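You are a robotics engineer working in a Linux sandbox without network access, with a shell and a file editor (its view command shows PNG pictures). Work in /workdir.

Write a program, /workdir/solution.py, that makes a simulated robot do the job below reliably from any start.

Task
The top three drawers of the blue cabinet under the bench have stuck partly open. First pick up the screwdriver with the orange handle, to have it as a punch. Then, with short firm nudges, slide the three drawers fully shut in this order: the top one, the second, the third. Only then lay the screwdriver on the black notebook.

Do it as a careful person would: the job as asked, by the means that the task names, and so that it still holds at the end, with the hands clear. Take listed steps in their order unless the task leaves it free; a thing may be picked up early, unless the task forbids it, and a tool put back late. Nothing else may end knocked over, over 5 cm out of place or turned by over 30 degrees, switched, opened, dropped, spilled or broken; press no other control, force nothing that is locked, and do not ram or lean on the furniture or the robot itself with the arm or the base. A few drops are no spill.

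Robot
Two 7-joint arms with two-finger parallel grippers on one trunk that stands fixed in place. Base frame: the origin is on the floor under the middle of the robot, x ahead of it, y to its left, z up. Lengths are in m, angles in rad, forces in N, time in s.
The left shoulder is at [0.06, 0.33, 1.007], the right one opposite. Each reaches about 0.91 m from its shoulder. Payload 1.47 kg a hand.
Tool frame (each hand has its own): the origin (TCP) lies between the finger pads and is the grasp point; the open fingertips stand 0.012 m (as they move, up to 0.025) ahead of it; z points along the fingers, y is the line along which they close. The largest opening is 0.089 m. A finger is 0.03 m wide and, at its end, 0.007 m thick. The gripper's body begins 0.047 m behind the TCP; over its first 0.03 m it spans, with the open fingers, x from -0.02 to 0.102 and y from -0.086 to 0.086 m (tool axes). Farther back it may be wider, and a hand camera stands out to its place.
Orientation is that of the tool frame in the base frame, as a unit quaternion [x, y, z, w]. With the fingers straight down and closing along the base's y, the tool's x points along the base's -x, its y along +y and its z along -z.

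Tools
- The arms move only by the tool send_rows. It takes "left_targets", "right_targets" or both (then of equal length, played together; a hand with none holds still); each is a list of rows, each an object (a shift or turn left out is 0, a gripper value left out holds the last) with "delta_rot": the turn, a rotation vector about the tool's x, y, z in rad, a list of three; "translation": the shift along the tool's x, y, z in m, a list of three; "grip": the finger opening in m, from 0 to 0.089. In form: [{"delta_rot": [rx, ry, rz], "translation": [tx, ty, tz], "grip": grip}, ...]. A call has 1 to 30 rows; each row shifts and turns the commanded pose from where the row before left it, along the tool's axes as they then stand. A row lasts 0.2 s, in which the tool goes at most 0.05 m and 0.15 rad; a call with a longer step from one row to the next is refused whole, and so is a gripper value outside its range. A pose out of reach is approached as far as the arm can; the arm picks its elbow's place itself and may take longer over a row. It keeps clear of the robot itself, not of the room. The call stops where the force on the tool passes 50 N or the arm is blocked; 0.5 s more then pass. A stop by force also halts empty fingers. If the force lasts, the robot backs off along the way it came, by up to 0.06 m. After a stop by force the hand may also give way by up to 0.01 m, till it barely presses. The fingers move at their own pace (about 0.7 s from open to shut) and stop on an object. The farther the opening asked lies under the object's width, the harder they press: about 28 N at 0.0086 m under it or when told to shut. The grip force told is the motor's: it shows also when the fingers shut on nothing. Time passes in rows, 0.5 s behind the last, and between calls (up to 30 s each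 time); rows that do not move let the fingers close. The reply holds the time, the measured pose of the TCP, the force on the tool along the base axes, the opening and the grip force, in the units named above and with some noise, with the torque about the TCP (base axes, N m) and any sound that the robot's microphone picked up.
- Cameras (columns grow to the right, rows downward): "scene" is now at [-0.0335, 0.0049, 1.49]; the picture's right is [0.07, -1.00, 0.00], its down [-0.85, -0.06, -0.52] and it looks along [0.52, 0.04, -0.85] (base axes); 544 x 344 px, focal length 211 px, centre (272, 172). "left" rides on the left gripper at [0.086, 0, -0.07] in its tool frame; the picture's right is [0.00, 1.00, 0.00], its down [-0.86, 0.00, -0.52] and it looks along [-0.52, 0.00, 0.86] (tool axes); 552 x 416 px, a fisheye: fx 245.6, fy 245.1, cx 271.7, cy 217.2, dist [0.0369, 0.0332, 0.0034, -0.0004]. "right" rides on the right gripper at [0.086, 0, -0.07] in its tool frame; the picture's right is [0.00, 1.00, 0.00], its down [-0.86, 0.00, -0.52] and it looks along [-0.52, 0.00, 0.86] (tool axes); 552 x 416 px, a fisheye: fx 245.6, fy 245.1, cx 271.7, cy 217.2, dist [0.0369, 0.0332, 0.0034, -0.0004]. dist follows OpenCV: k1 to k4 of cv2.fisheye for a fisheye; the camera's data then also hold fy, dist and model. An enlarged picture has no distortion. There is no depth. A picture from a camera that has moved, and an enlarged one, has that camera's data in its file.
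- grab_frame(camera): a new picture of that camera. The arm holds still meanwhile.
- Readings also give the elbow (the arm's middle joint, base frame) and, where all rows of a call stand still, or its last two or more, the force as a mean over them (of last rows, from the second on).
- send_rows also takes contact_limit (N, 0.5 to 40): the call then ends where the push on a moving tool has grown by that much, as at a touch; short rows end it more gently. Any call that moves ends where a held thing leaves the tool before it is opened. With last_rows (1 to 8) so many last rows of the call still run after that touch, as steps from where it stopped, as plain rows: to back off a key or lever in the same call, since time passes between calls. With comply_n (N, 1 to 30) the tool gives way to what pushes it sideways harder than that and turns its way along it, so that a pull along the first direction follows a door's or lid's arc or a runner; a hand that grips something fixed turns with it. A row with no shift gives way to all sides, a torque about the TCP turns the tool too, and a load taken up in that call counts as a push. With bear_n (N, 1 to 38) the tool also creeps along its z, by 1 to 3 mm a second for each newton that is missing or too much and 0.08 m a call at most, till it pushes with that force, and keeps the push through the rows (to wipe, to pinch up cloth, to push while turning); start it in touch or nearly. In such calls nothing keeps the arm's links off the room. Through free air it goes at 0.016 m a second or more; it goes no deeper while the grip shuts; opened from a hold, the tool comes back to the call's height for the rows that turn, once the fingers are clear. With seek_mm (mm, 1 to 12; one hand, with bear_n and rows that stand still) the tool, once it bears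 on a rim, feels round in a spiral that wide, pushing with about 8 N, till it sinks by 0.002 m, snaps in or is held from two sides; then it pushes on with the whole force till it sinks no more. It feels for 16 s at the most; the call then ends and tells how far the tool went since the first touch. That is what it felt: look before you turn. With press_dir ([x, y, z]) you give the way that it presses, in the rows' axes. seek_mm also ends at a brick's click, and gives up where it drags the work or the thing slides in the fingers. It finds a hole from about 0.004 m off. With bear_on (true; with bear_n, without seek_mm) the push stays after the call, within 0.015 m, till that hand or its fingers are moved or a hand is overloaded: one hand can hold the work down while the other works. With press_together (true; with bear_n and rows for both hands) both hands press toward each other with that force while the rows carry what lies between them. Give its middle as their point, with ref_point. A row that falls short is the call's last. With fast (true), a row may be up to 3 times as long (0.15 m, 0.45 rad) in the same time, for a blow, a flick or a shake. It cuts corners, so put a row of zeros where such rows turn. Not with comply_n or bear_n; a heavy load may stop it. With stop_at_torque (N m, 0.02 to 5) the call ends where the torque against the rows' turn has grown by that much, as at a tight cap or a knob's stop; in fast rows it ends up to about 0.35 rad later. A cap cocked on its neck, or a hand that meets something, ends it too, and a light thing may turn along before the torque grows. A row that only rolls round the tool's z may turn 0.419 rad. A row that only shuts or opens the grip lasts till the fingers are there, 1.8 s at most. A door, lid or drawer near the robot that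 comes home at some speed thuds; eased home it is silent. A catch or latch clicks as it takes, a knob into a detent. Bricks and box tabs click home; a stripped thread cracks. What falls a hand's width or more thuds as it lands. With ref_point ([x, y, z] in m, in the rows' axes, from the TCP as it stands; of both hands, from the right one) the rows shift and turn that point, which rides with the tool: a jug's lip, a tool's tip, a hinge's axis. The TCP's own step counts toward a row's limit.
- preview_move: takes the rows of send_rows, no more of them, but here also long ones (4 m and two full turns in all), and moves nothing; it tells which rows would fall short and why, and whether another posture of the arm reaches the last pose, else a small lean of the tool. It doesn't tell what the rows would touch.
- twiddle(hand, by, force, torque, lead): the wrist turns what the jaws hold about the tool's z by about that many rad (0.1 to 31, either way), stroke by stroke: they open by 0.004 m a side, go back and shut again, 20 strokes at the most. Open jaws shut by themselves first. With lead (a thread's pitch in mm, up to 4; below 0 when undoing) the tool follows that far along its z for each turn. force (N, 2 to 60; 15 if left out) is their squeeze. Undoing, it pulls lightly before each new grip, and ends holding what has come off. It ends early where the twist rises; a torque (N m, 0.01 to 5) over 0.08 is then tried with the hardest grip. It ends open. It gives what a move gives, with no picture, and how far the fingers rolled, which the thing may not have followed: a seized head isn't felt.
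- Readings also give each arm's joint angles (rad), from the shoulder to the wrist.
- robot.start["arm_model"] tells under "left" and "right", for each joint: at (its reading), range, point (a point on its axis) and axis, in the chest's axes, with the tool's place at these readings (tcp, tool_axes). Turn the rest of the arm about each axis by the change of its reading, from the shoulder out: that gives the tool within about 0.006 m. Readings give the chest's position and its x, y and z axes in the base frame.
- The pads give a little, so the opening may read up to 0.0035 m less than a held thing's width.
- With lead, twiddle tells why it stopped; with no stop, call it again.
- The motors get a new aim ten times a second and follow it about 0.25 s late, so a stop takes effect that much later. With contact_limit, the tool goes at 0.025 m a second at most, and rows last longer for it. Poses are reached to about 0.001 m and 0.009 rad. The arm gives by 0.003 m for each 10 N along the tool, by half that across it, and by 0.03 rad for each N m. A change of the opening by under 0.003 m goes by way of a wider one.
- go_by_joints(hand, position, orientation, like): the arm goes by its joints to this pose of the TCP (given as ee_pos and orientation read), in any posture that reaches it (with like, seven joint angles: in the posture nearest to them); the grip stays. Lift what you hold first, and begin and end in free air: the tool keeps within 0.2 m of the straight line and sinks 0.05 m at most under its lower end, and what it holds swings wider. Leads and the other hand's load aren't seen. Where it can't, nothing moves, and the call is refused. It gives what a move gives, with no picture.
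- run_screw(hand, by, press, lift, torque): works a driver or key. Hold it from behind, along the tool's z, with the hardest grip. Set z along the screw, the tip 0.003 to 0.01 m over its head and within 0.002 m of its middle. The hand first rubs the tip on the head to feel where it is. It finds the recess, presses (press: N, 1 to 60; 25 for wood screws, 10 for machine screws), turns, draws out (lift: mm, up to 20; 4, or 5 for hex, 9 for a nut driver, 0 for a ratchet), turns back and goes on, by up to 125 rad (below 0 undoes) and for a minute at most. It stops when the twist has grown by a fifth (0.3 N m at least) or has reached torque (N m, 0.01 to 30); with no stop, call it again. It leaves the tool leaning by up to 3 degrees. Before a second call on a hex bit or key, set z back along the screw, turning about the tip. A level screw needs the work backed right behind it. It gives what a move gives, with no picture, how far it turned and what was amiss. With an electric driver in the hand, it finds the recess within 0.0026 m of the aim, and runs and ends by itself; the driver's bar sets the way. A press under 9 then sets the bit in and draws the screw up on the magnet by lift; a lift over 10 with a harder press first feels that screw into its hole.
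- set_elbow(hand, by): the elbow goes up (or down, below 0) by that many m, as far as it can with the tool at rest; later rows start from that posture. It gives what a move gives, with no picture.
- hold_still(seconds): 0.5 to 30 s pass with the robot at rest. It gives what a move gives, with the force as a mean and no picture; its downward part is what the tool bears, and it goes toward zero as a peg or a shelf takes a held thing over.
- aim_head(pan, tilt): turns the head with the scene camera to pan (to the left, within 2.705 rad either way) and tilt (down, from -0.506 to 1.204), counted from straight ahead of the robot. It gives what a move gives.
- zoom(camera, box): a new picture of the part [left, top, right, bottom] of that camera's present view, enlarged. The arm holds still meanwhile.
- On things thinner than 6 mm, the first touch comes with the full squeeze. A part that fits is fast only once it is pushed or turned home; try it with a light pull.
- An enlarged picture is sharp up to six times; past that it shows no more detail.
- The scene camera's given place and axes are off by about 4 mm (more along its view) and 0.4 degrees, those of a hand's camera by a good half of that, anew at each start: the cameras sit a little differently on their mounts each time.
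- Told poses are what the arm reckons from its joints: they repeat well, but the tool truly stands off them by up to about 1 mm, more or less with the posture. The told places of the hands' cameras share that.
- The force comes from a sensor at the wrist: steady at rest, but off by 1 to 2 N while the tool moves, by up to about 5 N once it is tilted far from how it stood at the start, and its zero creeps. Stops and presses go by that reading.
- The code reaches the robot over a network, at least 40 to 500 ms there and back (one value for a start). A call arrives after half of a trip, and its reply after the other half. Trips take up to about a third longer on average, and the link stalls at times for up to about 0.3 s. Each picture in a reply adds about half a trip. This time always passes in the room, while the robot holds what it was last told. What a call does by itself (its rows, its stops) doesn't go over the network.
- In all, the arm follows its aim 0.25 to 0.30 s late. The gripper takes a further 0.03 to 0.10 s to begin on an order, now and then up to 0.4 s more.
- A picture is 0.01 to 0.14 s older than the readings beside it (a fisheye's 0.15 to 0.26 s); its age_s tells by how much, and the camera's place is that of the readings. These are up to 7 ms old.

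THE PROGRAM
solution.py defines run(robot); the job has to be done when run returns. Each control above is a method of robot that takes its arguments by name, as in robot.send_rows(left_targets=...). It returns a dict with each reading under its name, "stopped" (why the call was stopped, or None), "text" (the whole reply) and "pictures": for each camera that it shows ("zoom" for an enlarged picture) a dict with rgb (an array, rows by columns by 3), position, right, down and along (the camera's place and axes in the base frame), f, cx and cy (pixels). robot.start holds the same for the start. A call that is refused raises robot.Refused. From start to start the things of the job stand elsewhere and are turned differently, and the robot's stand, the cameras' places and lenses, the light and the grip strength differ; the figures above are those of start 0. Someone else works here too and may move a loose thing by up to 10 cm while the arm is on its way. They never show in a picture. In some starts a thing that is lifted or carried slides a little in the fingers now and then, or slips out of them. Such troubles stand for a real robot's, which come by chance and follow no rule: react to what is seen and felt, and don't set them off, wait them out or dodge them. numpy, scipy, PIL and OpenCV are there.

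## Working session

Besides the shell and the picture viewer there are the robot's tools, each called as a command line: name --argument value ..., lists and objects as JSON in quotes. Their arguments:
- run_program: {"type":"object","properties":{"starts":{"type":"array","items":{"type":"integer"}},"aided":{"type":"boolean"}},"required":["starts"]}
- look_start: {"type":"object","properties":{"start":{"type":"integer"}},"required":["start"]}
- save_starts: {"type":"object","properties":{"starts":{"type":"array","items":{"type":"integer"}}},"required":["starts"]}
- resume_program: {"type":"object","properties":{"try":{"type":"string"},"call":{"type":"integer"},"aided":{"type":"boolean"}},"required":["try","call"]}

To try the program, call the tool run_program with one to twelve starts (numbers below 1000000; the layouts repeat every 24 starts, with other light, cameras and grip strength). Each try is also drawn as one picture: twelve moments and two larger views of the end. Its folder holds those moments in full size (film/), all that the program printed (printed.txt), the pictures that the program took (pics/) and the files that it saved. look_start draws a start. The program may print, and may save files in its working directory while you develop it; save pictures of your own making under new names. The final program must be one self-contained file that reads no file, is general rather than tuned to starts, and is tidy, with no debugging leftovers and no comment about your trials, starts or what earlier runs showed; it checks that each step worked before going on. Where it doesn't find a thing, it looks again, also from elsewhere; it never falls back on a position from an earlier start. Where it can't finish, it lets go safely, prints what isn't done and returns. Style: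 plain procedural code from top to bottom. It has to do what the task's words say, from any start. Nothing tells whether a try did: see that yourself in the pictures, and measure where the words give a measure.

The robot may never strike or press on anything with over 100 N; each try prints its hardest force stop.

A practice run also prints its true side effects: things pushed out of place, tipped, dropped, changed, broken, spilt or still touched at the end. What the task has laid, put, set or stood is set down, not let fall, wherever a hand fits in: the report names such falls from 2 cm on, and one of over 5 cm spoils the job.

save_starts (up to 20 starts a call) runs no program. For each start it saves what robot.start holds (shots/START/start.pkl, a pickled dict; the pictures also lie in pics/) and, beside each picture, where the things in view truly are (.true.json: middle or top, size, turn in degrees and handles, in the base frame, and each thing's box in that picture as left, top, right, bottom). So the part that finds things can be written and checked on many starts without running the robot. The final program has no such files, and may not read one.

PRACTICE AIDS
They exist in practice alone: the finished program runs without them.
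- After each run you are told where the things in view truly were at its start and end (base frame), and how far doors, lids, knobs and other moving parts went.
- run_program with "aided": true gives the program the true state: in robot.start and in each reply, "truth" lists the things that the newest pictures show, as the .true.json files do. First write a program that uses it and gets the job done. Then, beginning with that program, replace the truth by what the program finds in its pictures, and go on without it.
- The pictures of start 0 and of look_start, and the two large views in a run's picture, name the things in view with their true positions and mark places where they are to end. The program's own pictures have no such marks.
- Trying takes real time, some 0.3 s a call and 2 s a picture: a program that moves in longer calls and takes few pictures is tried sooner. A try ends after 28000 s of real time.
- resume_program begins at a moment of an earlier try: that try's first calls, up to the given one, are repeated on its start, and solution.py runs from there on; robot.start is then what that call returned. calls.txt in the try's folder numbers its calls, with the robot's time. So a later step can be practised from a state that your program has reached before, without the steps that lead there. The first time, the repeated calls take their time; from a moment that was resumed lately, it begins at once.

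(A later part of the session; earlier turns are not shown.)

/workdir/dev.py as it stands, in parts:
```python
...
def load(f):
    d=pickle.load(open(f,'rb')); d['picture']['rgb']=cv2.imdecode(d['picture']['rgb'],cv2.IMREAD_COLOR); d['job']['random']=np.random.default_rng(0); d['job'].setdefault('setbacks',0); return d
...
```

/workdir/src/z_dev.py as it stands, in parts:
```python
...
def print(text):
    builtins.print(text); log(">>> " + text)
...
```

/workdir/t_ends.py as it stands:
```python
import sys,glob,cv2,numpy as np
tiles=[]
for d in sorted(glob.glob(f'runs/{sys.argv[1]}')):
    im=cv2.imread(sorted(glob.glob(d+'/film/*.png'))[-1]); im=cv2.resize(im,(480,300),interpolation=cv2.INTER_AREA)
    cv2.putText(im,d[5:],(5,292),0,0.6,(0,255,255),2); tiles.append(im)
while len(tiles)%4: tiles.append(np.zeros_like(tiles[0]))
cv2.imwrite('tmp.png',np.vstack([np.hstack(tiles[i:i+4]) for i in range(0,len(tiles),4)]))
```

View /workdir/tmp.png

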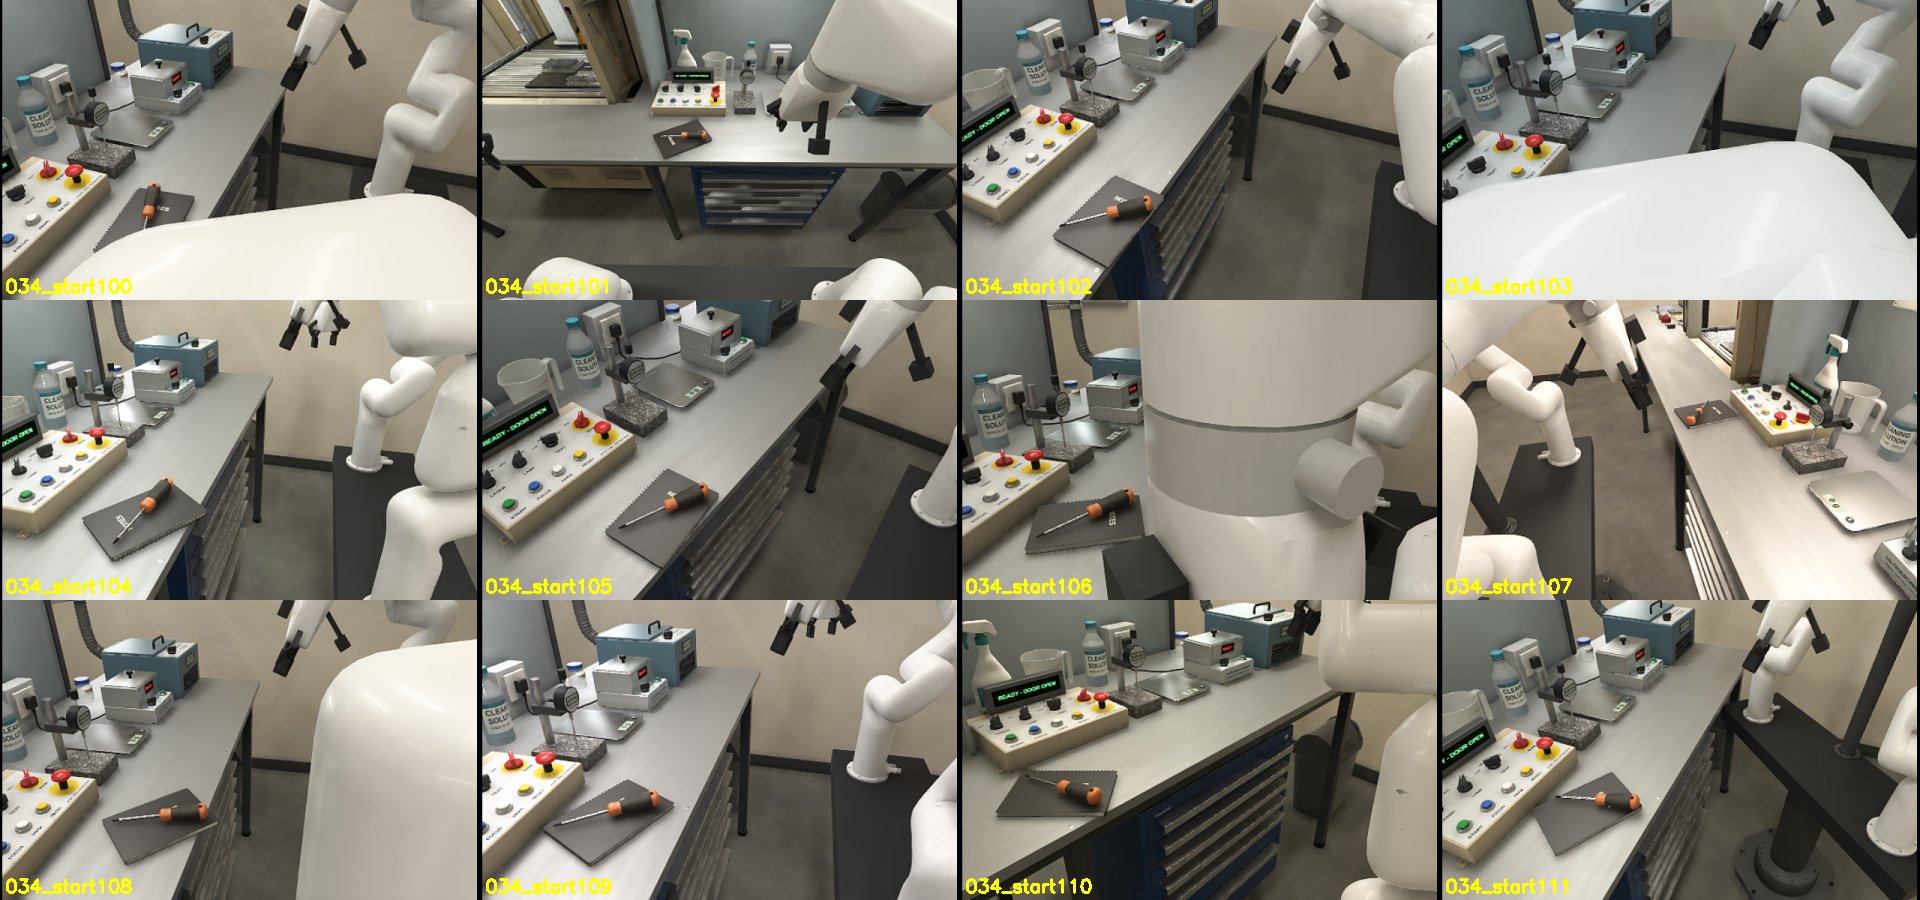

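run_program --starts '[112,113,114,115,116,117,118,119,120,121,122,123]'

```text
start 112: the program ran to its end; ended at 157 s after 123 calls; force stops 0; side effects: none; picture: runs/035_start112/film.png
truly, at the start (base frame, m): cross screwdriver middle [0.585, -0.292, 0.915], turned -111.0 degrees; top drawer cabinet drawer middle [0.593, -0.1, 0.706], slid to 0.08 (shut 0.0, open 0.375); second drawer cabinet drawer middle [0.573, -0.1, 0.634], slid to 0.1 (shut 0.0, open 0.375); third drawer cabinet drawer middle [0.553, -0.1, 0.562], slid to 0.12 (shut 0.0, open 0.375); notebook middle [0.599, 0.298, 0.906], turned 70.0 degrees; gauge plunger middle [0.821, -0.005, 1.088], slid to -0.0 (shut 0.0, open 0.025); emergency stop middle [0.8, 0.134, 0.984], slid to 0.0 (shut 0.0, open 0.008)
truly, at the end (base frame, m): cross screwdriver middle [0.6, 0.297, 0.928], turned 25.0 degrees; top drawer cabinet drawer middle [0.673, -0.1, 0.706], slid to -0.0 (shut 0.0, open 0.375); second drawer cabinet drawer middle [0.673, -0.1, 0.634], slid to -0.0 (shut 0.0, open 0.375); third drawer cabinet drawer middle [0.673, -0.1, 0.562], slid to -0.0 (shut 0.0, open 0.375); notebook middle [0.599, 0.298, 0.906], turned 70.0 degrees
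truly, parts that move: top drawer cabinet drawer slides from 0 (shut) to 375 (open) mm: 80 at the start, 0 to 80 on the way, -0 at the end; second drawer cabinet drawer slides from 0 (shut) to 375 (open) mm: 100 at the start, -0 to 100 on the way, -0 at the end; third drawer cabinet drawer slides from 0 (shut) to 375 (open) mm: 120 at the start, 0 to 120 on the way, -0 at the end; gauge plunger slides from 0 (shut) to 25 (open) mm: -0 at the start, -0 to -0 on the way, -0 at the end; emergency stop slides from 0 (shut) to 8 (open) mm: 0 at the start, 0 to 0 on the way, 0 at the end; focus button slides from 0 (shut) to 4 (open) mm: -0 at the start, -0 to -0 on the way, -0 at the end; start button slides from 0 (shut) to 4 (open) mm: -0 at the start, -0 to -0 on the way, -0 at the end; park button slides from 0 (shut) to 4 (open) mm: -0 at the start, -0 to -0 on the way, -0 at the end
Done: the three drawers are shut and the screwdriver lies on the notebook.

start 113: the program ran to its end; ended at 162 s after 112 calls; force stops 0; side effects: none; picture: runs/035_start113/film.png
truly, at the start (base frame, m): cross screwdriver middle [0.598, -0.358, 0.915], turned -153.0 degrees; top drawer cabinet drawer middle [0.593, -0.15, 0.706], slid to 0.08 (shut 0.0, open 0.375); second drawer cabinet drawer middle [0.573, -0.15, 0.634], slid to 0.1 (shut 0.0, open 0.375); third drawer cabinet drawer middle [0.553, -0.15, 0.562], slid to 0.12 (shut 0.0, open 0.375); notebook middle [0.646, -0.097, 0.906], turned 170.0 degrees; hex key middle [0.515, 0.05, 0.696], turned -80.0 degrees; gauge plunger middle [0.821, -0.055, 1.088], slid to -0.0 (shut 0.0, open 0.025)
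truly, at the end (base frame, m): cross screwdriver middle [0.642, -0.102, 0.928], turned -73.0 degrees; top drawer cabinet drawer middle [0.673, -0.15, 0.706], slid to -0.0 (shut 0.0, open 0.375); second drawer cabinet drawer middle [0.673, -0.15, 0.634], slid to -0.0 (shut 0.0, open 0.375); third drawer cabinet drawer middle [0.673, -0.15, 0.562], slid to -0.0 (shut 0.0, open 0.375); notebook middle [0.646, -0.097, 0.906], turned 170.0 degrees
truly, parts that move: top drawer cabinet drawer slides from 0 (shut) to 375 (open) mm: 80 at the start, 0 to 80 on the way, -0 at the end; second drawer cabinet drawer slides from 0 (shut) to 375 (open) mm: 100 at the start, -0 to 100 on the way, -0 at the end; third drawer cabinet drawer slides from 0 (shut) to 375 (open) mm: 120 at the start, 0 to 120 on the way, -0 at the end; gauge plunger slides from 0 (shut) to 25 (open) mm: -0 at the start, -0 to -0 on the way, -0 at the end; start button slides from 0 (shut) to 4 (open) mm: -0 at the start, -0 to -0 on the way, -0 at the end; focus button slides from 0 (shut) to 4 (open) mm: -0 at the start, -0 to -0 on the way, -0 at the end; park button slides from 0 (shut) to 4 (open) mm: -0 at the start, -0 to -0 on the way, -0 at the end; emergency stop slides from 0 (shut) to 8 (open) mm: 0 at the start, 0 to 0 on the way, 0 at the end
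Done: the three drawers are shut and the screwdriver lies on the notebook.

start 114: the program ran to its end; ended at 143 s after 107 calls; force stops 0; side effects: none; picture: runs/035_start114/film.png
truly, at the start (base frame, m): cross screwdriver middle [0.597, -0.175, 0.915], turned -95.0 degrees; top drawer cabinet drawer middle [0.643, -0.15, 0.706], slid to 0.08 (shut 0.0, open 0.375); second drawer cabinet drawer middle [0.623, -0.15, 0.634], slid to 0.1 (shut 0.0, open 0.375); third drawer cabinet drawer middle [0.603, -0.15, 0.562], slid to 0.12 (shut 0.0, open 0.375); notebook middle [0.684, 0.222, 0.906], turned 161.0 degrees
truly, at the end (base frame, m): cross screwdriver middle [0.683, 0.222, 0.928], turned -79.0 degrees; top drawer cabinet drawer middle [0.723, -0.15, 0.706], slid to -0.0 (shut 0.0, open 0.375); second drawer cabinet drawer middle [0.723, -0.15, 0.634], slid to -0.0 (shut 0.0, open 0.375); third drawer cabinet drawer middle [0.723, -0.15, 0.562], slid to -0.0 (shut 0.0, open 0.375); notebook middle [0.684, 0.222, 0.906], turned 161.0 degrees
truly, parts that move: top drawer cabinet drawer slides from 0 (shut) to 375 (open) mm: 80 at the start, 0 to 80 on the way, -0 at the end; second drawer cabinet drawer slides from 0 (shut) to 375 (open) mm: 100 at the start, 0 to 100 on the way, -0 at the end; third drawer cabinet drawer slides from 0 (shut) to 375 (open) mm: 120 at the start, 0 to 120 on the way, -0 at the end; start button slides from 0 (shut) to 4 (open) mm: -0 at the start, -0 to -0 on the way, -0 at the end; focus button slides from 0 (shut) to 4 (open) mm: -0 at the start, -0 to -0 on the way, -0 at the end; park button slides from 0 (shut) to 4 (open) mm: -0 at the start, -0 to -0 on the way, -0 at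 the end; reset button slides from 0 (shut) to 4 (open) mm: -0 at the start, -0 to -0 on the way, -0 at the end; emergency stop slides from 0 (shut) to 8 (open) mm: 0 at the start, 0 to 0 on the way, 0 at the end
Done: the three drawers are shut and the screwdriver lies on the notebook.

start 115: the program ran to its end; ended at 161 s after 115 calls; force stops 0; side effects: none; picture: runs/035_start115/film.png
truly, at the start (base frame, m): cross screwdriver middle [0.561, -0.152, 0.915], turned 161.0 degrees; top drawer cabinet drawer middle [0.631, -0.136, 0.706], slid to 0.08 (shut 0.0, open 0.375); second drawer cabinet drawer middle [0.617, -0.122, 0.634], slid to 0.1 (shut 0.0, open 0.375); third drawer cabinet drawer middle [0.603, -0.108, 0.562], slid to 0.12 (shut 0.0, open 0.375); notebook middle [0.815, 0.026, 0.906], turned 141.0 degrees; extractor switch middle [0.407, -0.655, 1.082], turned to 0.0 degrees (shut 0.0, open 90.0); extractor lid middle [0.468, -0.821, 1.076], turned to -0.0 degrees (shut 0.0, open 100.0); bath start button middle [0.511, -0.539, 0.965], slid to -0.0 (shut 0.0, open 0.004); bath lid middle [0.615, -0.566, 1.042], turned -135.0 degrees; ultrasonic bath middle [0.597, -0.547, 0.965], turned -135.0 degrees; bath timer dial middle [0.585, -0.464, 0.97], turned to 0.0 degrees (shut 0.0, open 90.0)
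truly, at the end (base frame, m): cross screwdriver middle [0.783, 0.018, 0.928], turned 6.0 degrees; top drawer cabinet drawer middle [0.688, -0.193, 0.706], slid to -0.0 (shut 0.0, open 0.375); second drawer cabinet drawer middle [0.688, -0.193, 0.634], slid to -0.0 (shut 0.0, open 0.375); third drawer cabinet drawer middle [0.688, -0.193, 0.562], slid to -0.0 (shut 0.0, open 0.375); notebook middle [0.815, 0.026, 0.906], turned 141.0 degrees
truly, parts that move: top drawer cabinet drawer slides from 0 (shut) to 375 (open) mm: 80 at the start, 0 to 80 on the way, -0 at the end; second drawer cabinet drawer slides from 0 (shut) to 375 (open) mm: 100 at the start, -0 to 100 on the way, -0 at the end; third drawer cabinet drawer slides from 0 (shut) to 375 (open) mm: 120 at the start, 0 to 120 on the way, -0 at the end; extractor switch turns from 0 (shut) to 90 (open) degrees: 0 at the start, 0 to 0 on the way, 0 at the end; extractor lid turns from 0 (shut) to 100 (open) degrees: -0 at the start, -0 to -0 on the way, -0 at the end; bath start button slides from 0 (shut) to 4 (open) mm: -0 at the start, -0 to -0 on the way, -0 at the end; bath timer dial turns from 0 (shut) to 90 (open) degrees: 0 at the start, 0 to 0 on the way, 0 at the end; parts scale tare button slides from 0 (shut) to 2 (open) mm: -0 at the start, -0 to -0 on the way, -0 at the end
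Done: the three drawers are shut and the screwdriver lies on the notebook.

start 116: the program ran to its end; ended at 186 s after 135 calls; force stops 0; side effects: none; picture: runs/035_start116/film.png
truly, at the start (base frame, m): cross screwdriver middle [0.673, -0.321, 0.915], turned 97.0 degrees; top drawer cabinet drawer middle [0.693, -0.1, 0.706], slid to 0.08 (shut 0.0, open 0.375); second drawer cabinet drawer middle [0.673, -0.1, 0.634], slid to 0.1 (shut 0.0, open 0.375); third drawer cabinet drawer middle [0.653, -0.1, 0.562], slid to 0.12 (shut 0.0, open 0.375); notebook middle [0.7, 0.29, 0.906], turned 64.0 degrees
truly, at the end (base frame, m): cross screwdriver middle [0.697, 0.293, 0.928], turned 123.0 degrees; top drawer cabinet drawer middle [0.773, -0.1, 0.706], slid to -0.0 (shut 0.0, open 0.375); second drawer cabinet drawer middle [0.773, -0.1, 0.634], slid to -0.0 (shut 0.0, open 0.375); third drawer cabinet drawer middle [0.773, -0.1, 0.562], slid to -0.0 (shut 0.0, open 0.375); notebook middle [0.7, 0.29, 0.906], turned 64.0 degrees
truly, parts that move: top drawer cabinet drawer slides from 0 (shut) to 375 (open) mm: 80 at the start, 0 to 80 on the way, -0 at the end; second drawer cabinet drawer slides from 0 (shut) to 375 (open) mm: 100 at the start, -0 to 100 on the way, -0 at the end; third drawer cabinet drawer slides from 0 (shut) to 375 (open) mm: 120 at the start, 0 to 120 on the way, -0 at the end; bath timer dial turns from 0 (shut) to 90 (open) degrees: 0 at the start, 0 to 0 on the way, 0 at the end; gauge plunger slides from 0 (shut) to 25 (open) mm: -0 at the start, -0 to -0 on the way, -0 at the end; bath start button slides from 0 (shut) to 4 (open) mm: -0 at the start, -0 to -0 on the way, -0 at the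 end; extractor switch turns from 0 (shut) to 90 (open) degrees: 0 at the start, 0 to 0 on the way, 0 at the end; parts scale tare button slides from 0 (shut) to 2 (open) mm: -0 at the start, -0 to -0 on the way, -0 at the end
Trying again: the fingers did not come down round the handle.
Done: the three drawers are shut and the screwdriver lies on the notebook.

start 117: the program ran to its end; ended at 182 s after 109 calls; force stops 0; side effects: none; picture: runs/035_start117/film.png
truly, at the start (base frame, m): cross screwdriver middle [0.553, -0.133, 0.915], turned -67.0 degrees; top drawer cabinet drawer middle [0.593, -0.1, 0.706], slid to 0.08 (shut 0.0, open 0.375); second drawer cabinet drawer middle [0.573, -0.1, 0.634], slid to 0.1 (shut 0.0, open 0.375); third drawer cabinet drawer middle [0.553, -0.1, 0.562], slid to 0.12 (shut 0.0, open 0.375); notebook middle [0.657, 0.128, 0.906], turned 14.0 degrees; emergency stop middle [0.8, 0.134, 0.984], slid to 0.0 (shut 0.0, open 0.008); gauge plunger middle [0.821, -0.005, 1.088], slid to -0.0 (shut 0.0, open 0.025)
truly, at the end (base frame, m): cross screwdriver middle [0.658, 0.132, 0.928], turned 58.0 degrees; top drawer cabinet drawer middle [0.673, -0.1, 0.706], slid to 0.0 (shut 0.0, open 0.375); second drawer cabinet drawer middle [0.673, -0.1, 0.634], slid to -0.0 (shut 0.0, open 0.375); third drawer cabinet drawer middle [0.673, -0.1, 0.562], slid to -0.0 (shut 0.0, open 0.375); notebook middle [0.657, 0.128, 0.906], turned 14.0 degrees
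truly, parts that move: top drawer cabinet drawer slides from 0 (shut) to 375 (open) mm: 80 at the start, 0 to 80 on the way, 0 at the end; second drawer cabinet drawer slides from 0 (shut) to 375 (open) mm: 100 at the start, 0 to 100 on the way, -0 at the end; third drawer cabinet drawer slides from 0 (shut) to 375 (open) mm: 120 at the start, 0 to 120 on the way, -0 at the end; emergency stop slides from 0 (shut) to 8 (open) mm: 0 at the start, 0 to 0 on the way, 0 at the end; gauge plunger slides from 0 (shut) to 25 (open) mm: -0 at the start, -0 to -0 on the way, -0 at the end; start button slides from 0 (shut) to 4 (open) mm: -0 at the start, -0 to -0 on the way, -0 at the end; focus button slides from 0 (shut) to 4 (open) mm: -0 at the start, -0 to -0 on the way, -0 at the end; reset button slides from 0 (shut) to 4 (open) mm: -0 at the start, -0 to -0 on the way, -0 at the end
Done: the three drawers are shut and the screwdriver lies on the notebook.

start 118: the program ran to its end; ended at 120 s after 96 calls; force stops 0; side effects: none; picture: runs/035_start118/film.png
truly, at the start (base frame, m): cross screwdriver middle [0.74, 0.26, 0.915], turned 133.0 degrees; top drawer cabinet drawer middle [0.525, 0.313, 0.706], slid to 0.08 (shut 0.0, open 0.375); second drawer cabinet drawer middle [0.511, 0.299, 0.634], slid to 0.1 (shut 0.0, open 0.375); third drawer cabinet drawer middle [0.497, 0.285, 0.562], slid to 0.12 (shut 0.0, open 0.375); notebook middle [0.438, 0.48, 0.906], turned 65.0 degrees; emergency stop middle [0.506, 0.625, 0.984], slid to 0.0 (shut 0.0, open 0.008); gauge plunger middle [0.619, 0.542, 1.088], slid to -0.0 (shut 0.0, open 0.025); reset button middle [0.446, 0.678, 0.962], slid to -0.0 (shut 0.0, open 0.004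); park button middle [0.405, 0.719, 0.962], slid to -0.0 (shut 0.0, open 0.004); digital gauge middle [0.636, 0.559, 1.005], turned -45.0 degrees; focus button middle [0.364, 0.76, 0.962], slid to -0.0 (shut 0.0, open 0.004); main switch middle [0.568, 0.687, 0.966], turned to 90.0 degrees (shut 0.0, open 90.0); text dial middle [0.503, 0.751, 0.967], turned to 0.0 degrees (shut 0.0, open 120.0); start button middle [0.323, 0.801, 0.962], slid to -0.0 (shut 0.0, open 0.004); hex key middle [0.342, 0.457, 0.696], turned -35.0 degrees; lamp switch middle [0.444, 0.81, 0.967], turned to 90.0 degrees (shut 0.0, open 90.0)
truly, at the end (base frame, m): cross screwdriver middle [0.433, 0.481, 0.928], turned 124.0 degrees; top drawer cabinet drawer middle [0.582, 0.37, 0.706], slid to -0.0 (shut 0.0, open 0.375); second drawer cabinet drawer middle [0.582, 0.37, 0.634], slid to -0.0 (shut 0.0, open 0.375); third drawer cabinet drawer middle [0.582, 0.37, 0.562], slid to -0.0 (shut 0.0, open 0.375); notebook middle [0.439, 0.479, 0.906], turned 65.0 degrees
truly, parts that move: top drawer cabinet drawer slides from 0 (shut) to 375 (open) mm: 80 at the start, 0 to 80 on the way, -0 at the end; second drawer cabinet drawer slides from 0 (shut) to 375 (open) mm: 100 at the start, 0 to 100 on the way, -0 at the end; third drawer cabinet drawer slides from 0 (shut) to 375 (open) mm: 120 at the start, 0 to 120 on the way, -0 at the end; emergency stop slides from 0 (shut) to 8 (open) mm: 0 at the start, 0 to 0 on the way, 0 at the end; gauge plunger slides from 0 (shut) to 25 (open) mm: -0 at the start, -0 to -0 on the way, -0 at the end; reset button slides from 0 (shut) to 4 (open) mm: -0 at the start, -0 to -0 on the way, -0 at the end; park button slides from 0 (shut) to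 4 (open) mm: -0 at the start, -0 to -0 on the way, -0 at the end; focus button slides from 0 (shut) to 4 (open) mm: -0 at the start, -0 to -0 on the way, -0 at the end
Done: the three drawers are shut and the screwdriver lies on the notebook.

start 119: the program ran to its end; ended at 125 s after 108 calls; force stops 0; side effects: none; picture: runs/035_start119/film.png
truly, at the start (base frame, m): cross screwdriver middle [0.711, -0.126, 0.915], turned 98.0 degrees; top drawer cabinet drawer middle [0.643, -0.1, 0.706], slid to 0.08 (shut 0.0, open 0.375); second drawer cabinet drawer middle [0.623, -0.1, 0.634], slid to 0.1 (shut 0.0, open 0.375); third drawer cabinet drawer middle [0.603, -0.1, 0.562], slid to 0.12 (shut 0.0, open 0.375); notebook middle [0.658, 0.104, 0.906], turned -89.0 degrees
truly, at the end (base frame, m): cross screwdriver middle [0.658, 0.1, 0.928], turned 31.0 degrees; top drawer cabinet drawer middle [0.723, -0.1, 0.706], slid to -0.0 (shut 0.0, open 0.375); second drawer cabinet drawer middle [0.723, -0.1, 0.634], slid to -0.0 (shut 0.0, open 0.375); third drawer cabinet drawer middle [0.723, -0.1, 0.562], slid to -0.0 (shut 0.0, open 0.375); notebook middle [0.658, 0.104, 0.906], turned -89.0 degrees
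truly, parts that move: top drawer cabinet drawer slides from 0 (shut) to 375 (open) mm: 80 at the start, 0 to 80 on the way, -0 at the end; second drawer cabinet drawer slides from 0 (shut) to 375 (open) mm: 100 at the start, -0 to 100 on the way, -0 at the end; third drawer cabinet drawer slides from 0 (shut) to 375 (open) mm: 120 at the start, 0 to 120 on the way, -0 at the end; gauge plunger slides from 0 (shut) to 25 (open) mm: -0 at the start, -0 to -0 on the way, -0 at the end; emergency stop slides from 0 (shut) to 8 (open) mm: 0 at the start, 0 to 0 on the way, 0 at the end; bath timer dial turns from 0 (shut) to 90 (open) degrees: 0 at the start, 0 to 0 on the way, 0 at the end; bath start button slides from 0 (shut) to 4 (open) mm: -0 at the start, -0 to -0 on the way, -0 at the end; main switch turns from 0 (shut) to 90 (open) degrees: 90 at the start, 90 to 90 on the way, 90 at the end
Done: the three drawers are shut and the screwdriver lies on the notebook.

start 120: the program ran to its end; ended at 135 s after 107 calls; force stops 0; side effects: none; picture: runs/035_start120/film.png
truly, at the start (base frame, m): cross screwdriver middle [0.675, 0.024, 0.915], turned 3.0 degrees; top drawer cabinet drawer middle [0.702, 0.066, 0.706], slid to 0.08 (shut 0.0, open 0.375); second drawer cabinet drawer middle [0.688, 0.052, 0.634], slid to 0.1 (shut 0.0, open 0.375); third drawer cabinet drawer middle [0.674, 0.038, 0.562], slid to 0.12 (shut 0.0, open 0.375); notebook middle [0.539, 0.249, 0.906], turned -31.0 degrees; reset button middle [0.623, 0.431, 0.962], slid to -0.0 (shut 0.0, open 0.004); park button middle [0.582, 0.472, 0.962], slid to -0.0 (shut 0.0, open 0.004); emergency stop middle [0.683, 0.378, 0.984], slid to 0.0 (shut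 0.0, open 0.008); focus button middle [0.541, 0.513, 0.962], slid to -0.0 (shut 0.0, open 0.004)
truly, at the end (base frame, m): cross screwdriver middle [0.535, 0.251, 0.928], turned 28.0 degrees; top drawer cabinet drawer middle [0.759, 0.123, 0.706], slid to -0.0 (shut 0.0, open 0.375); second drawer cabinet drawer middle [0.759, 0.123, 0.634], slid to -0.0 (shut 0.0, open 0.375); third drawer cabinet drawer middle [0.759, 0.123, 0.562], slid to -0.0 (shut 0.0, open 0.375); notebook middle [0.539, 0.249, 0.906], turned -31.0 degrees; orange switch cable middle [0.436, 0.784, 1.069]; start button middle [0.5, 0.554, 0.962], slid to -0.0 (shut 0.0, open 0.004); focus button middle [0.541, 0.513, 0.962], slid to -0.0 (shut 0.0, open 0.004); laser switch middle [0.569, 0.615, 0.967], turned to 90.0 degrees (shut 0.0, open 90.0); park button middle [0.582, 0.472, 0.962], slid to -0.0 (shut 0.0, open 0.004); lamp switch middle [0.621, 0.562, 0.967], turned to 90.0 degrees (shut 0.0, open 90.0); reset button middle [0.623, 0.431, 0.962], slid to -0.0 (shut 0.0, open 0.004)
truly, parts that move: top drawer cabinet drawer slides from 0 (shut) to 375 (open) mm: 80 at the start, 0 to 80 on the way, -0 at the end; second drawer cabinet drawer slides from 0 (shut) to 375 (open) mm: 100 at the start, -0 to 100 on the way, -0 at the end; third drawer cabinet drawer slides from 0 (shut) to 375 (open) mm: 120 at the start, 0 to 120 on the way, -0 at the end; reset button slides from 0 (shut) to 4 (open) mm: -0 at the start, -0 to -0 on the way, -0 at the end; park button slides from 0 (shut) to 4 (open) mm: -0 at the start, -0 to -0 on the way, -0 at the end; emergency stop slides from 0 (shut) to 8 (open) mm: 0 at the start, 0 to 0 on the way, 0 at the end; focus button slides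 from 0 (shut) to 4 (open) mm: -0 at the start, -0 to -0 on the way, -0 at the end; start button slides from 0 (shut) to 4 (open) mm: -0 at the start, -0 to -0 on the way, -0 at the end
Done: the three drawers are shut and the screwdriver lies on the notebook.

start 121: the program ran to its end; ended at 173 s after 138 calls; force stops 0; side effects: none; picture: runs/035_start121/film.png
truly, at the start (base frame, m): cross screwdriver middle [0.7, -0.204, 0.915], turned -68.0 degrees; top drawer cabinet drawer middle [0.693, 0.0, 0.706], slid to 0.08 (shut 0.0, open 0.375); second drawer cabinet drawer middle [0.673, 0.0, 0.634], slid to 0.1 (shut 0.0, open 0.375); third drawer cabinet drawer middle [0.653, 0.0, 0.562], slid to 0.12 (shut 0.0, open 0.375); notebook middle [0.658, 0.394, 0.906], turned -11.0 degrees
truly, at the end (base frame, m): cross screwdriver middle [0.66, 0.397, 0.928], turned -71.0 degrees; top drawer cabinet drawer middle [0.773, 0.0, 0.706], slid to -0.0 (shut 0.0, open 0.375); second drawer cabinet drawer middle [0.773, 0.0, 0.634], slid to -0.0 (shut 0.0, open 0.375); third drawer cabinet drawer middle [0.773, 0.0, 0.562], slid to -0.0 (shut 0.0, open 0.375); notebook middle [0.658, 0.394, 0.906], turned -11.0 degrees
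truly, parts that move: top drawer cabinet drawer slides from 0 (shut) to 375 (open) mm: 80 at the start, 0 to 80 on the way, -0 at the end; second drawer cabinet drawer slides from 0 (shut) to 375 (open) mm: 100 at the start, 0 to 100 on the way, -0 at the end; third drawer cabinet drawer slides from 0 (shut) to 375 (open) mm: 120 at the start, 0 to 120 on the way, -0 at the end; gauge plunger slides from 0 (shut) to 25 (open) mm: -0 at the start, -0 to -0 on the way, -0 at the end; bath timer dial turns from 0 (shut) to 90 (open) degrees: 0 at the start, 0 to 0 on the way, 0 at the end; bath start button slides from 0 (shut) to 4 (open) mm: -0 at the start, -0 to -0 on the way, -0 at the end; emergency stop slides from 0 (shut) to 8 (open) mm: 0 at the start, 0 to 0 on the way, 0 at the end; parts scale tare button slides from 0 (shut) to 2 (open) mm: -0 at the start, -0 to -0 on the way, -0 at the end
Trying again: the fingers did not come down round the handle.
Done: the three drawers are shut and the screwdriver lies on the notebook.

start 122: the program ran to its end; ended at 137 s after 102 calls; force stops 0; side effects: none; picture: runs/035_start122/film.png
truly, at the start (base frame, m): cross screwdriver middle [0.714, -0.084, 0.915], turned -82.0 degrees; top drawer cabinet drawer middle [0.593, -0.2, 0.706], slid to 0.08 (shut 0.0, open 0.375); second drawer cabinet drawer middle [0.573, -0.2, 0.634], slid to 0.1 (shut 0.0, open 0.375); third drawer cabinet drawer middle [0.553, -0.2, 0.562], slid to 0.12 (shut 0.0, open 0.375); notebook middle [0.611, 0.171, 0.906], turned 165.0 degrees
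truly, at the end (base frame, m): cross screwdriver middle [0.608, 0.151, 0.928], turned 119.0 degrees; top drawer cabinet drawer middle [0.673, -0.2, 0.706], slid to -0.0 (shut 0.0, open 0.375); second drawer cabinet drawer middle [0.673, -0.2, 0.634], slid to -0.0 (shut 0.0, open 0.375); third drawer cabinet drawer middle [0.673, -0.2, 0.562], slid to -0.0 (shut 0.0, open 0.375); notebook middle [0.611, 0.171, 0.906], turned 165.0 degrees
truly, parts that move: top drawer cabinet drawer slides from 0 (shut) to 375 (open) mm: 80 at the start, 0 to 80 on the way, -0 at the end; second drawer cabinet drawer slides from 0 (shut) to 375 (open) mm: 100 at the start, -0 to 100 on the way, -0 at the end; third drawer cabinet drawer slides from 0 (shut) to 375 (open) mm: 120 at the start, 0 to 120 on the way, -0 at the end; gauge plunger slides from 0 (shut) to 25 (open) mm: -0 at the start, -0 to -0 on the way, -0 at the end; emergency stop slides from 0 (shut) to 8 (open) mm: 0 at the start, 0 to 0 on the way, 0 at the end; reset button slides from 0 (shut) to 4 (open) mm: -0 at the start, -0 to -0 on the way, -0 at the end; park button slides from 0 (shut) to 4 (open) mm: -0 at the start, -0 to -0 on the way, -0 at the end; main switch turns from 0 (shut) to 90 (open) degrees: 90 at the start, 90 to 90 on the way, 90 at the end
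Done: the three drawers are shut and the screwdriver lies on the notebook.

start 123: the program ran to its end; ended at 254 s after 177 calls; force stops 0; side effects: none; picture: runs/035_start123/film.png
truly, at the start (base frame, m): cross screwdriver middle [0.771, -0.066, 0.915], turned -124.0 degrees; top drawer cabinet drawer middle [0.743, -0.05, 0.706], slid to 0.08 (shut 0.0, open 0.375); second drawer cabinet drawer middle [0.723, -0.05, 0.634], slid to 0.1 (shut 0.0, open 0.375); third drawer cabinet drawer middle [0.703, -0.05, 0.562], slid to 0.12 (shut 0.0, open 0.375); notebook middle [0.74, 0.175, 0.906], turned 169.0 degrees
truly, at the end (base frame, m): cross screwdriver middle [0.736, 0.178, 0.929], turned 51.0 degrees; top drawer cabinet drawer middle [0.823, -0.05, 0.706], slid to -0.0 (shut 0.0, open 0.375); second drawer cabinet drawer middle [0.823, -0.05, 0.634], slid to -0.0 (shut 0.0, open 0.375); third drawer cabinet drawer middle [0.823, -0.05, 0.562], slid to -0.0 (shut 0.0, open 0.375); notebook middle [0.74, 0.175, 0.906], turned 169.0 degrees
truly, parts that move: top drawer cabinet drawer slides from 0 (shut) to 375 (open) mm: 80 at the start, 0 to 80 on the way, -0 at the end; second drawer cabinet drawer slides from 0 (shut) to 375 (open) mm: 100 at the start, -0 to 100 on the way, -0 at the end; third drawer cabinet drawer slides from 0 (shut) to 375 (open) mm: 120 at the start, 0 to 120 on the way, -0 at the end; bath timer dial turns from 0 (shut) to 90 (open) degrees: 0 at the start, 0 to 0 on the way, 0 at the end; bath start button slides from 0 (shut) to 4 (open) mm: -0 at the start, -0 to -0 on the way, -0 at the end; extractor switch turns from 0 (shut) to 90 (open) degrees: 0 at the start, 0 to 0 on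 the way, 0 at the end; gauge plunger slides from 0 (shut) to 25 (open) mm: -0 at the start, -0 to -0 on the way, -0 at the end; emergency stop slides from 0 (shut) to 8 (open) mm: 0 at the start, 0 to 0 on the way, 0 at the end
Trying again: the screwdriver slipped out of the fingers.
Trying again: the screwdriver slipped out of the fingers.
Trying again: the screwdriver slipped out of the fingers.
Done: the three drawers are shut and the screwdriver lies on the notebook.
```

```bash
cd /workdir && python3 t_ends.py '035_*' && python3 - <<'E'
import glob,pickle,numpy as np,cv2
bad=0;n=0
for run in sorted(glob.glob('runs/030_*')+glob.glob('runs/031_*')+glob.glob('runs/033_*')):
    n+=1
    for f in sorted(glob.glob(run+'/look*')):
        t=pickle.load(open(f,'rb'))['truth']
        now=[t.get(f'{k} drawer cabinet drawer',{}).get('now') for k in ('top','second','third')]
        for i,(a,s) in enumerate(zip(now,(0.08,0.1,0.12))):
            if a is not None and abs(a-s)>0.001 and any(b is not None and b>0.002 for b in now[:i]): bad+=1; print(f,now)
print(n,'runs; out-of-turn readings:',bad)
a=cv2.imread(sorted(glob.glob('runs/034_start103/pics/*.png'))[-1]); print(sorted(glob.glob('runs/034_start103/pics/*.png'))[-1])
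cv2.imwrite('tmp2.png',cv2.resize(a,None,fx=1.5,fy=1.5))
E
```

```text
26 runs; out-of-turn readings: 0
runs/034_start103/pics/125_right.png
```

View /workdir/tmp.png

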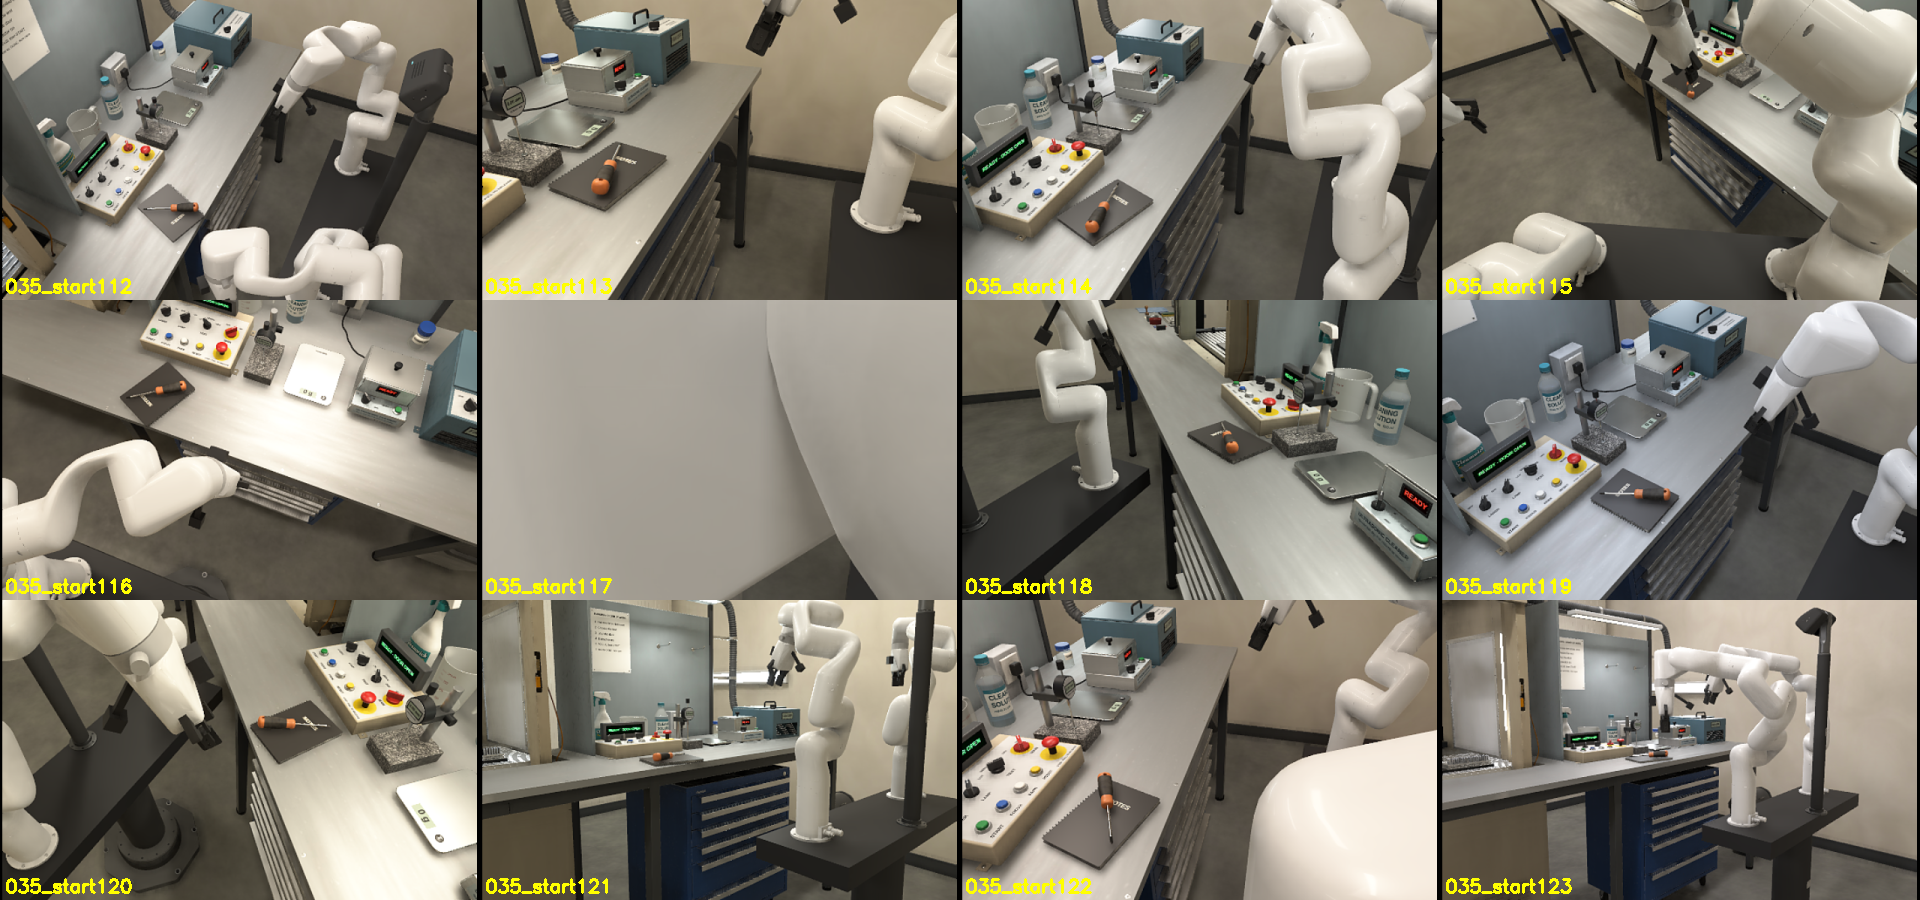

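View /workdir/tmp2.png

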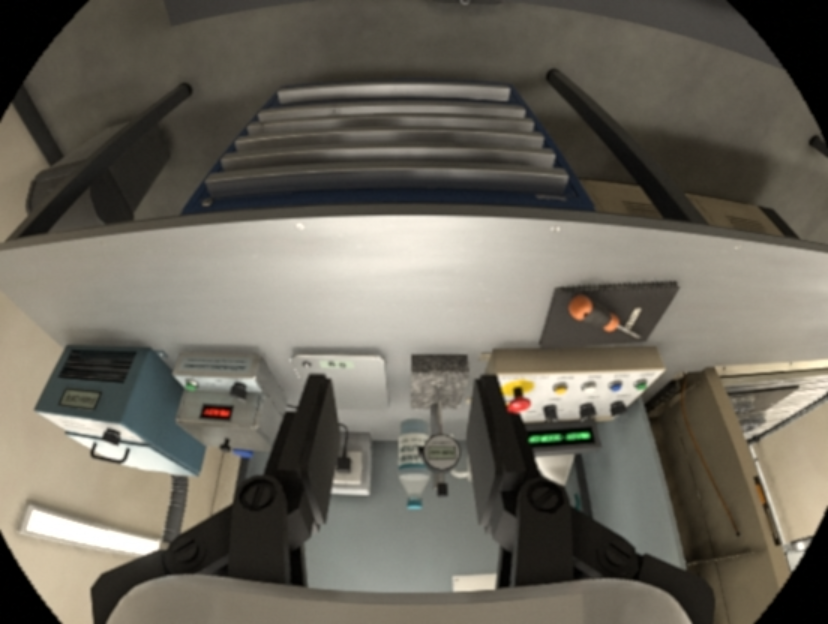

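View /workdir/runs/035_start123/film.png

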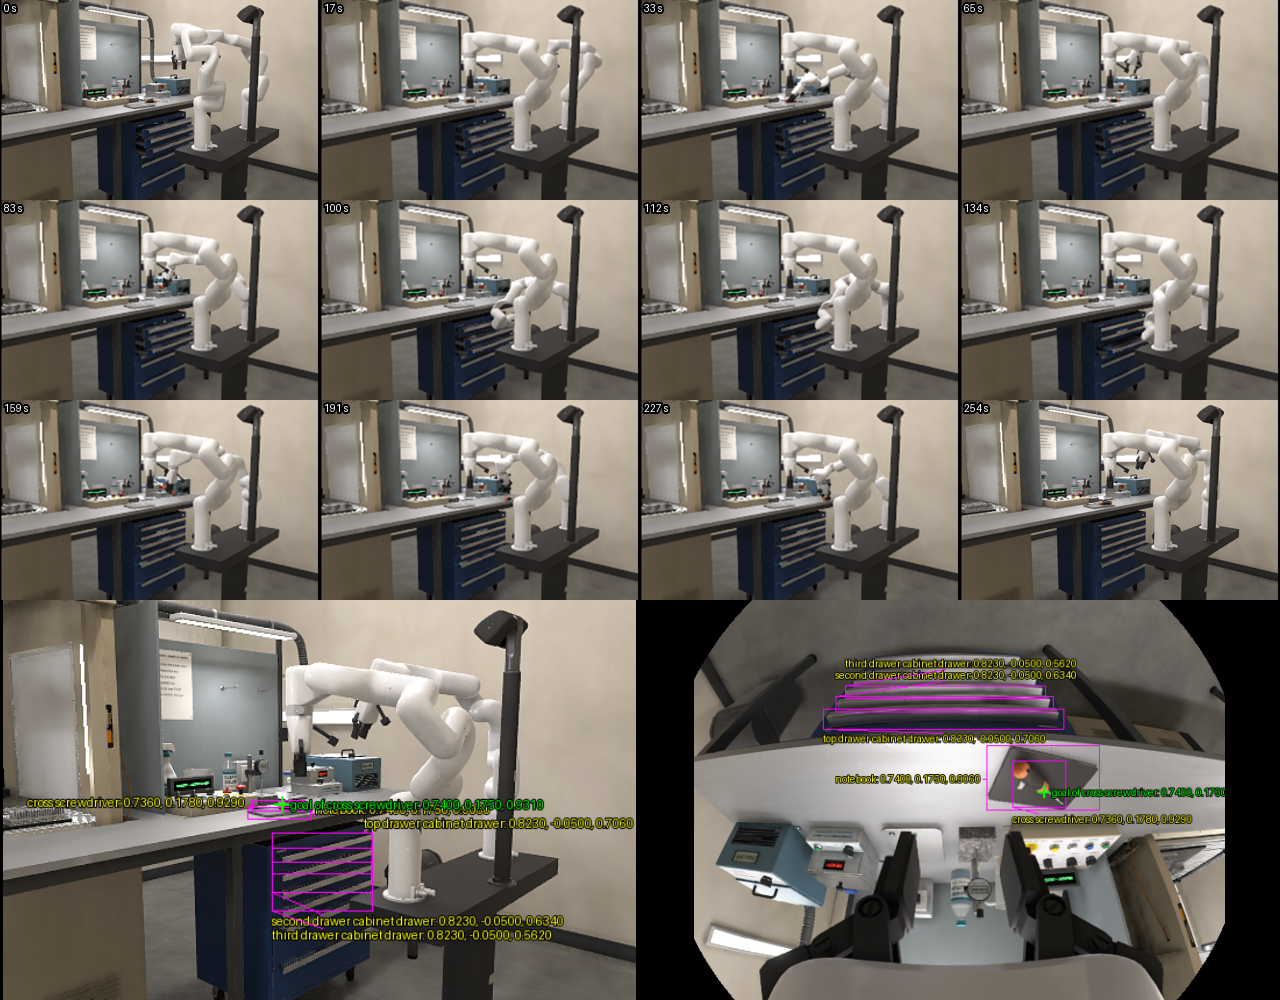

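```bash
cd /workdir && python3 - <<'E'
import glob,cv2
f=sorted(glob.glob('runs/035_start117/pics/*.png'))[-1]; print(f); cv2.imwrite('tmp2.png',cv2.imread(f))
print([s%24 for s in (2402,4803,7206,9622,12015,14419,16800,19214,21620,24023,26411,28801)])
E
```

```text
runs/035_start117/pics/135_right.png
[2, 3, 6, 22, 15, 19, 0, 14, 20, 23, 11, 1]
```

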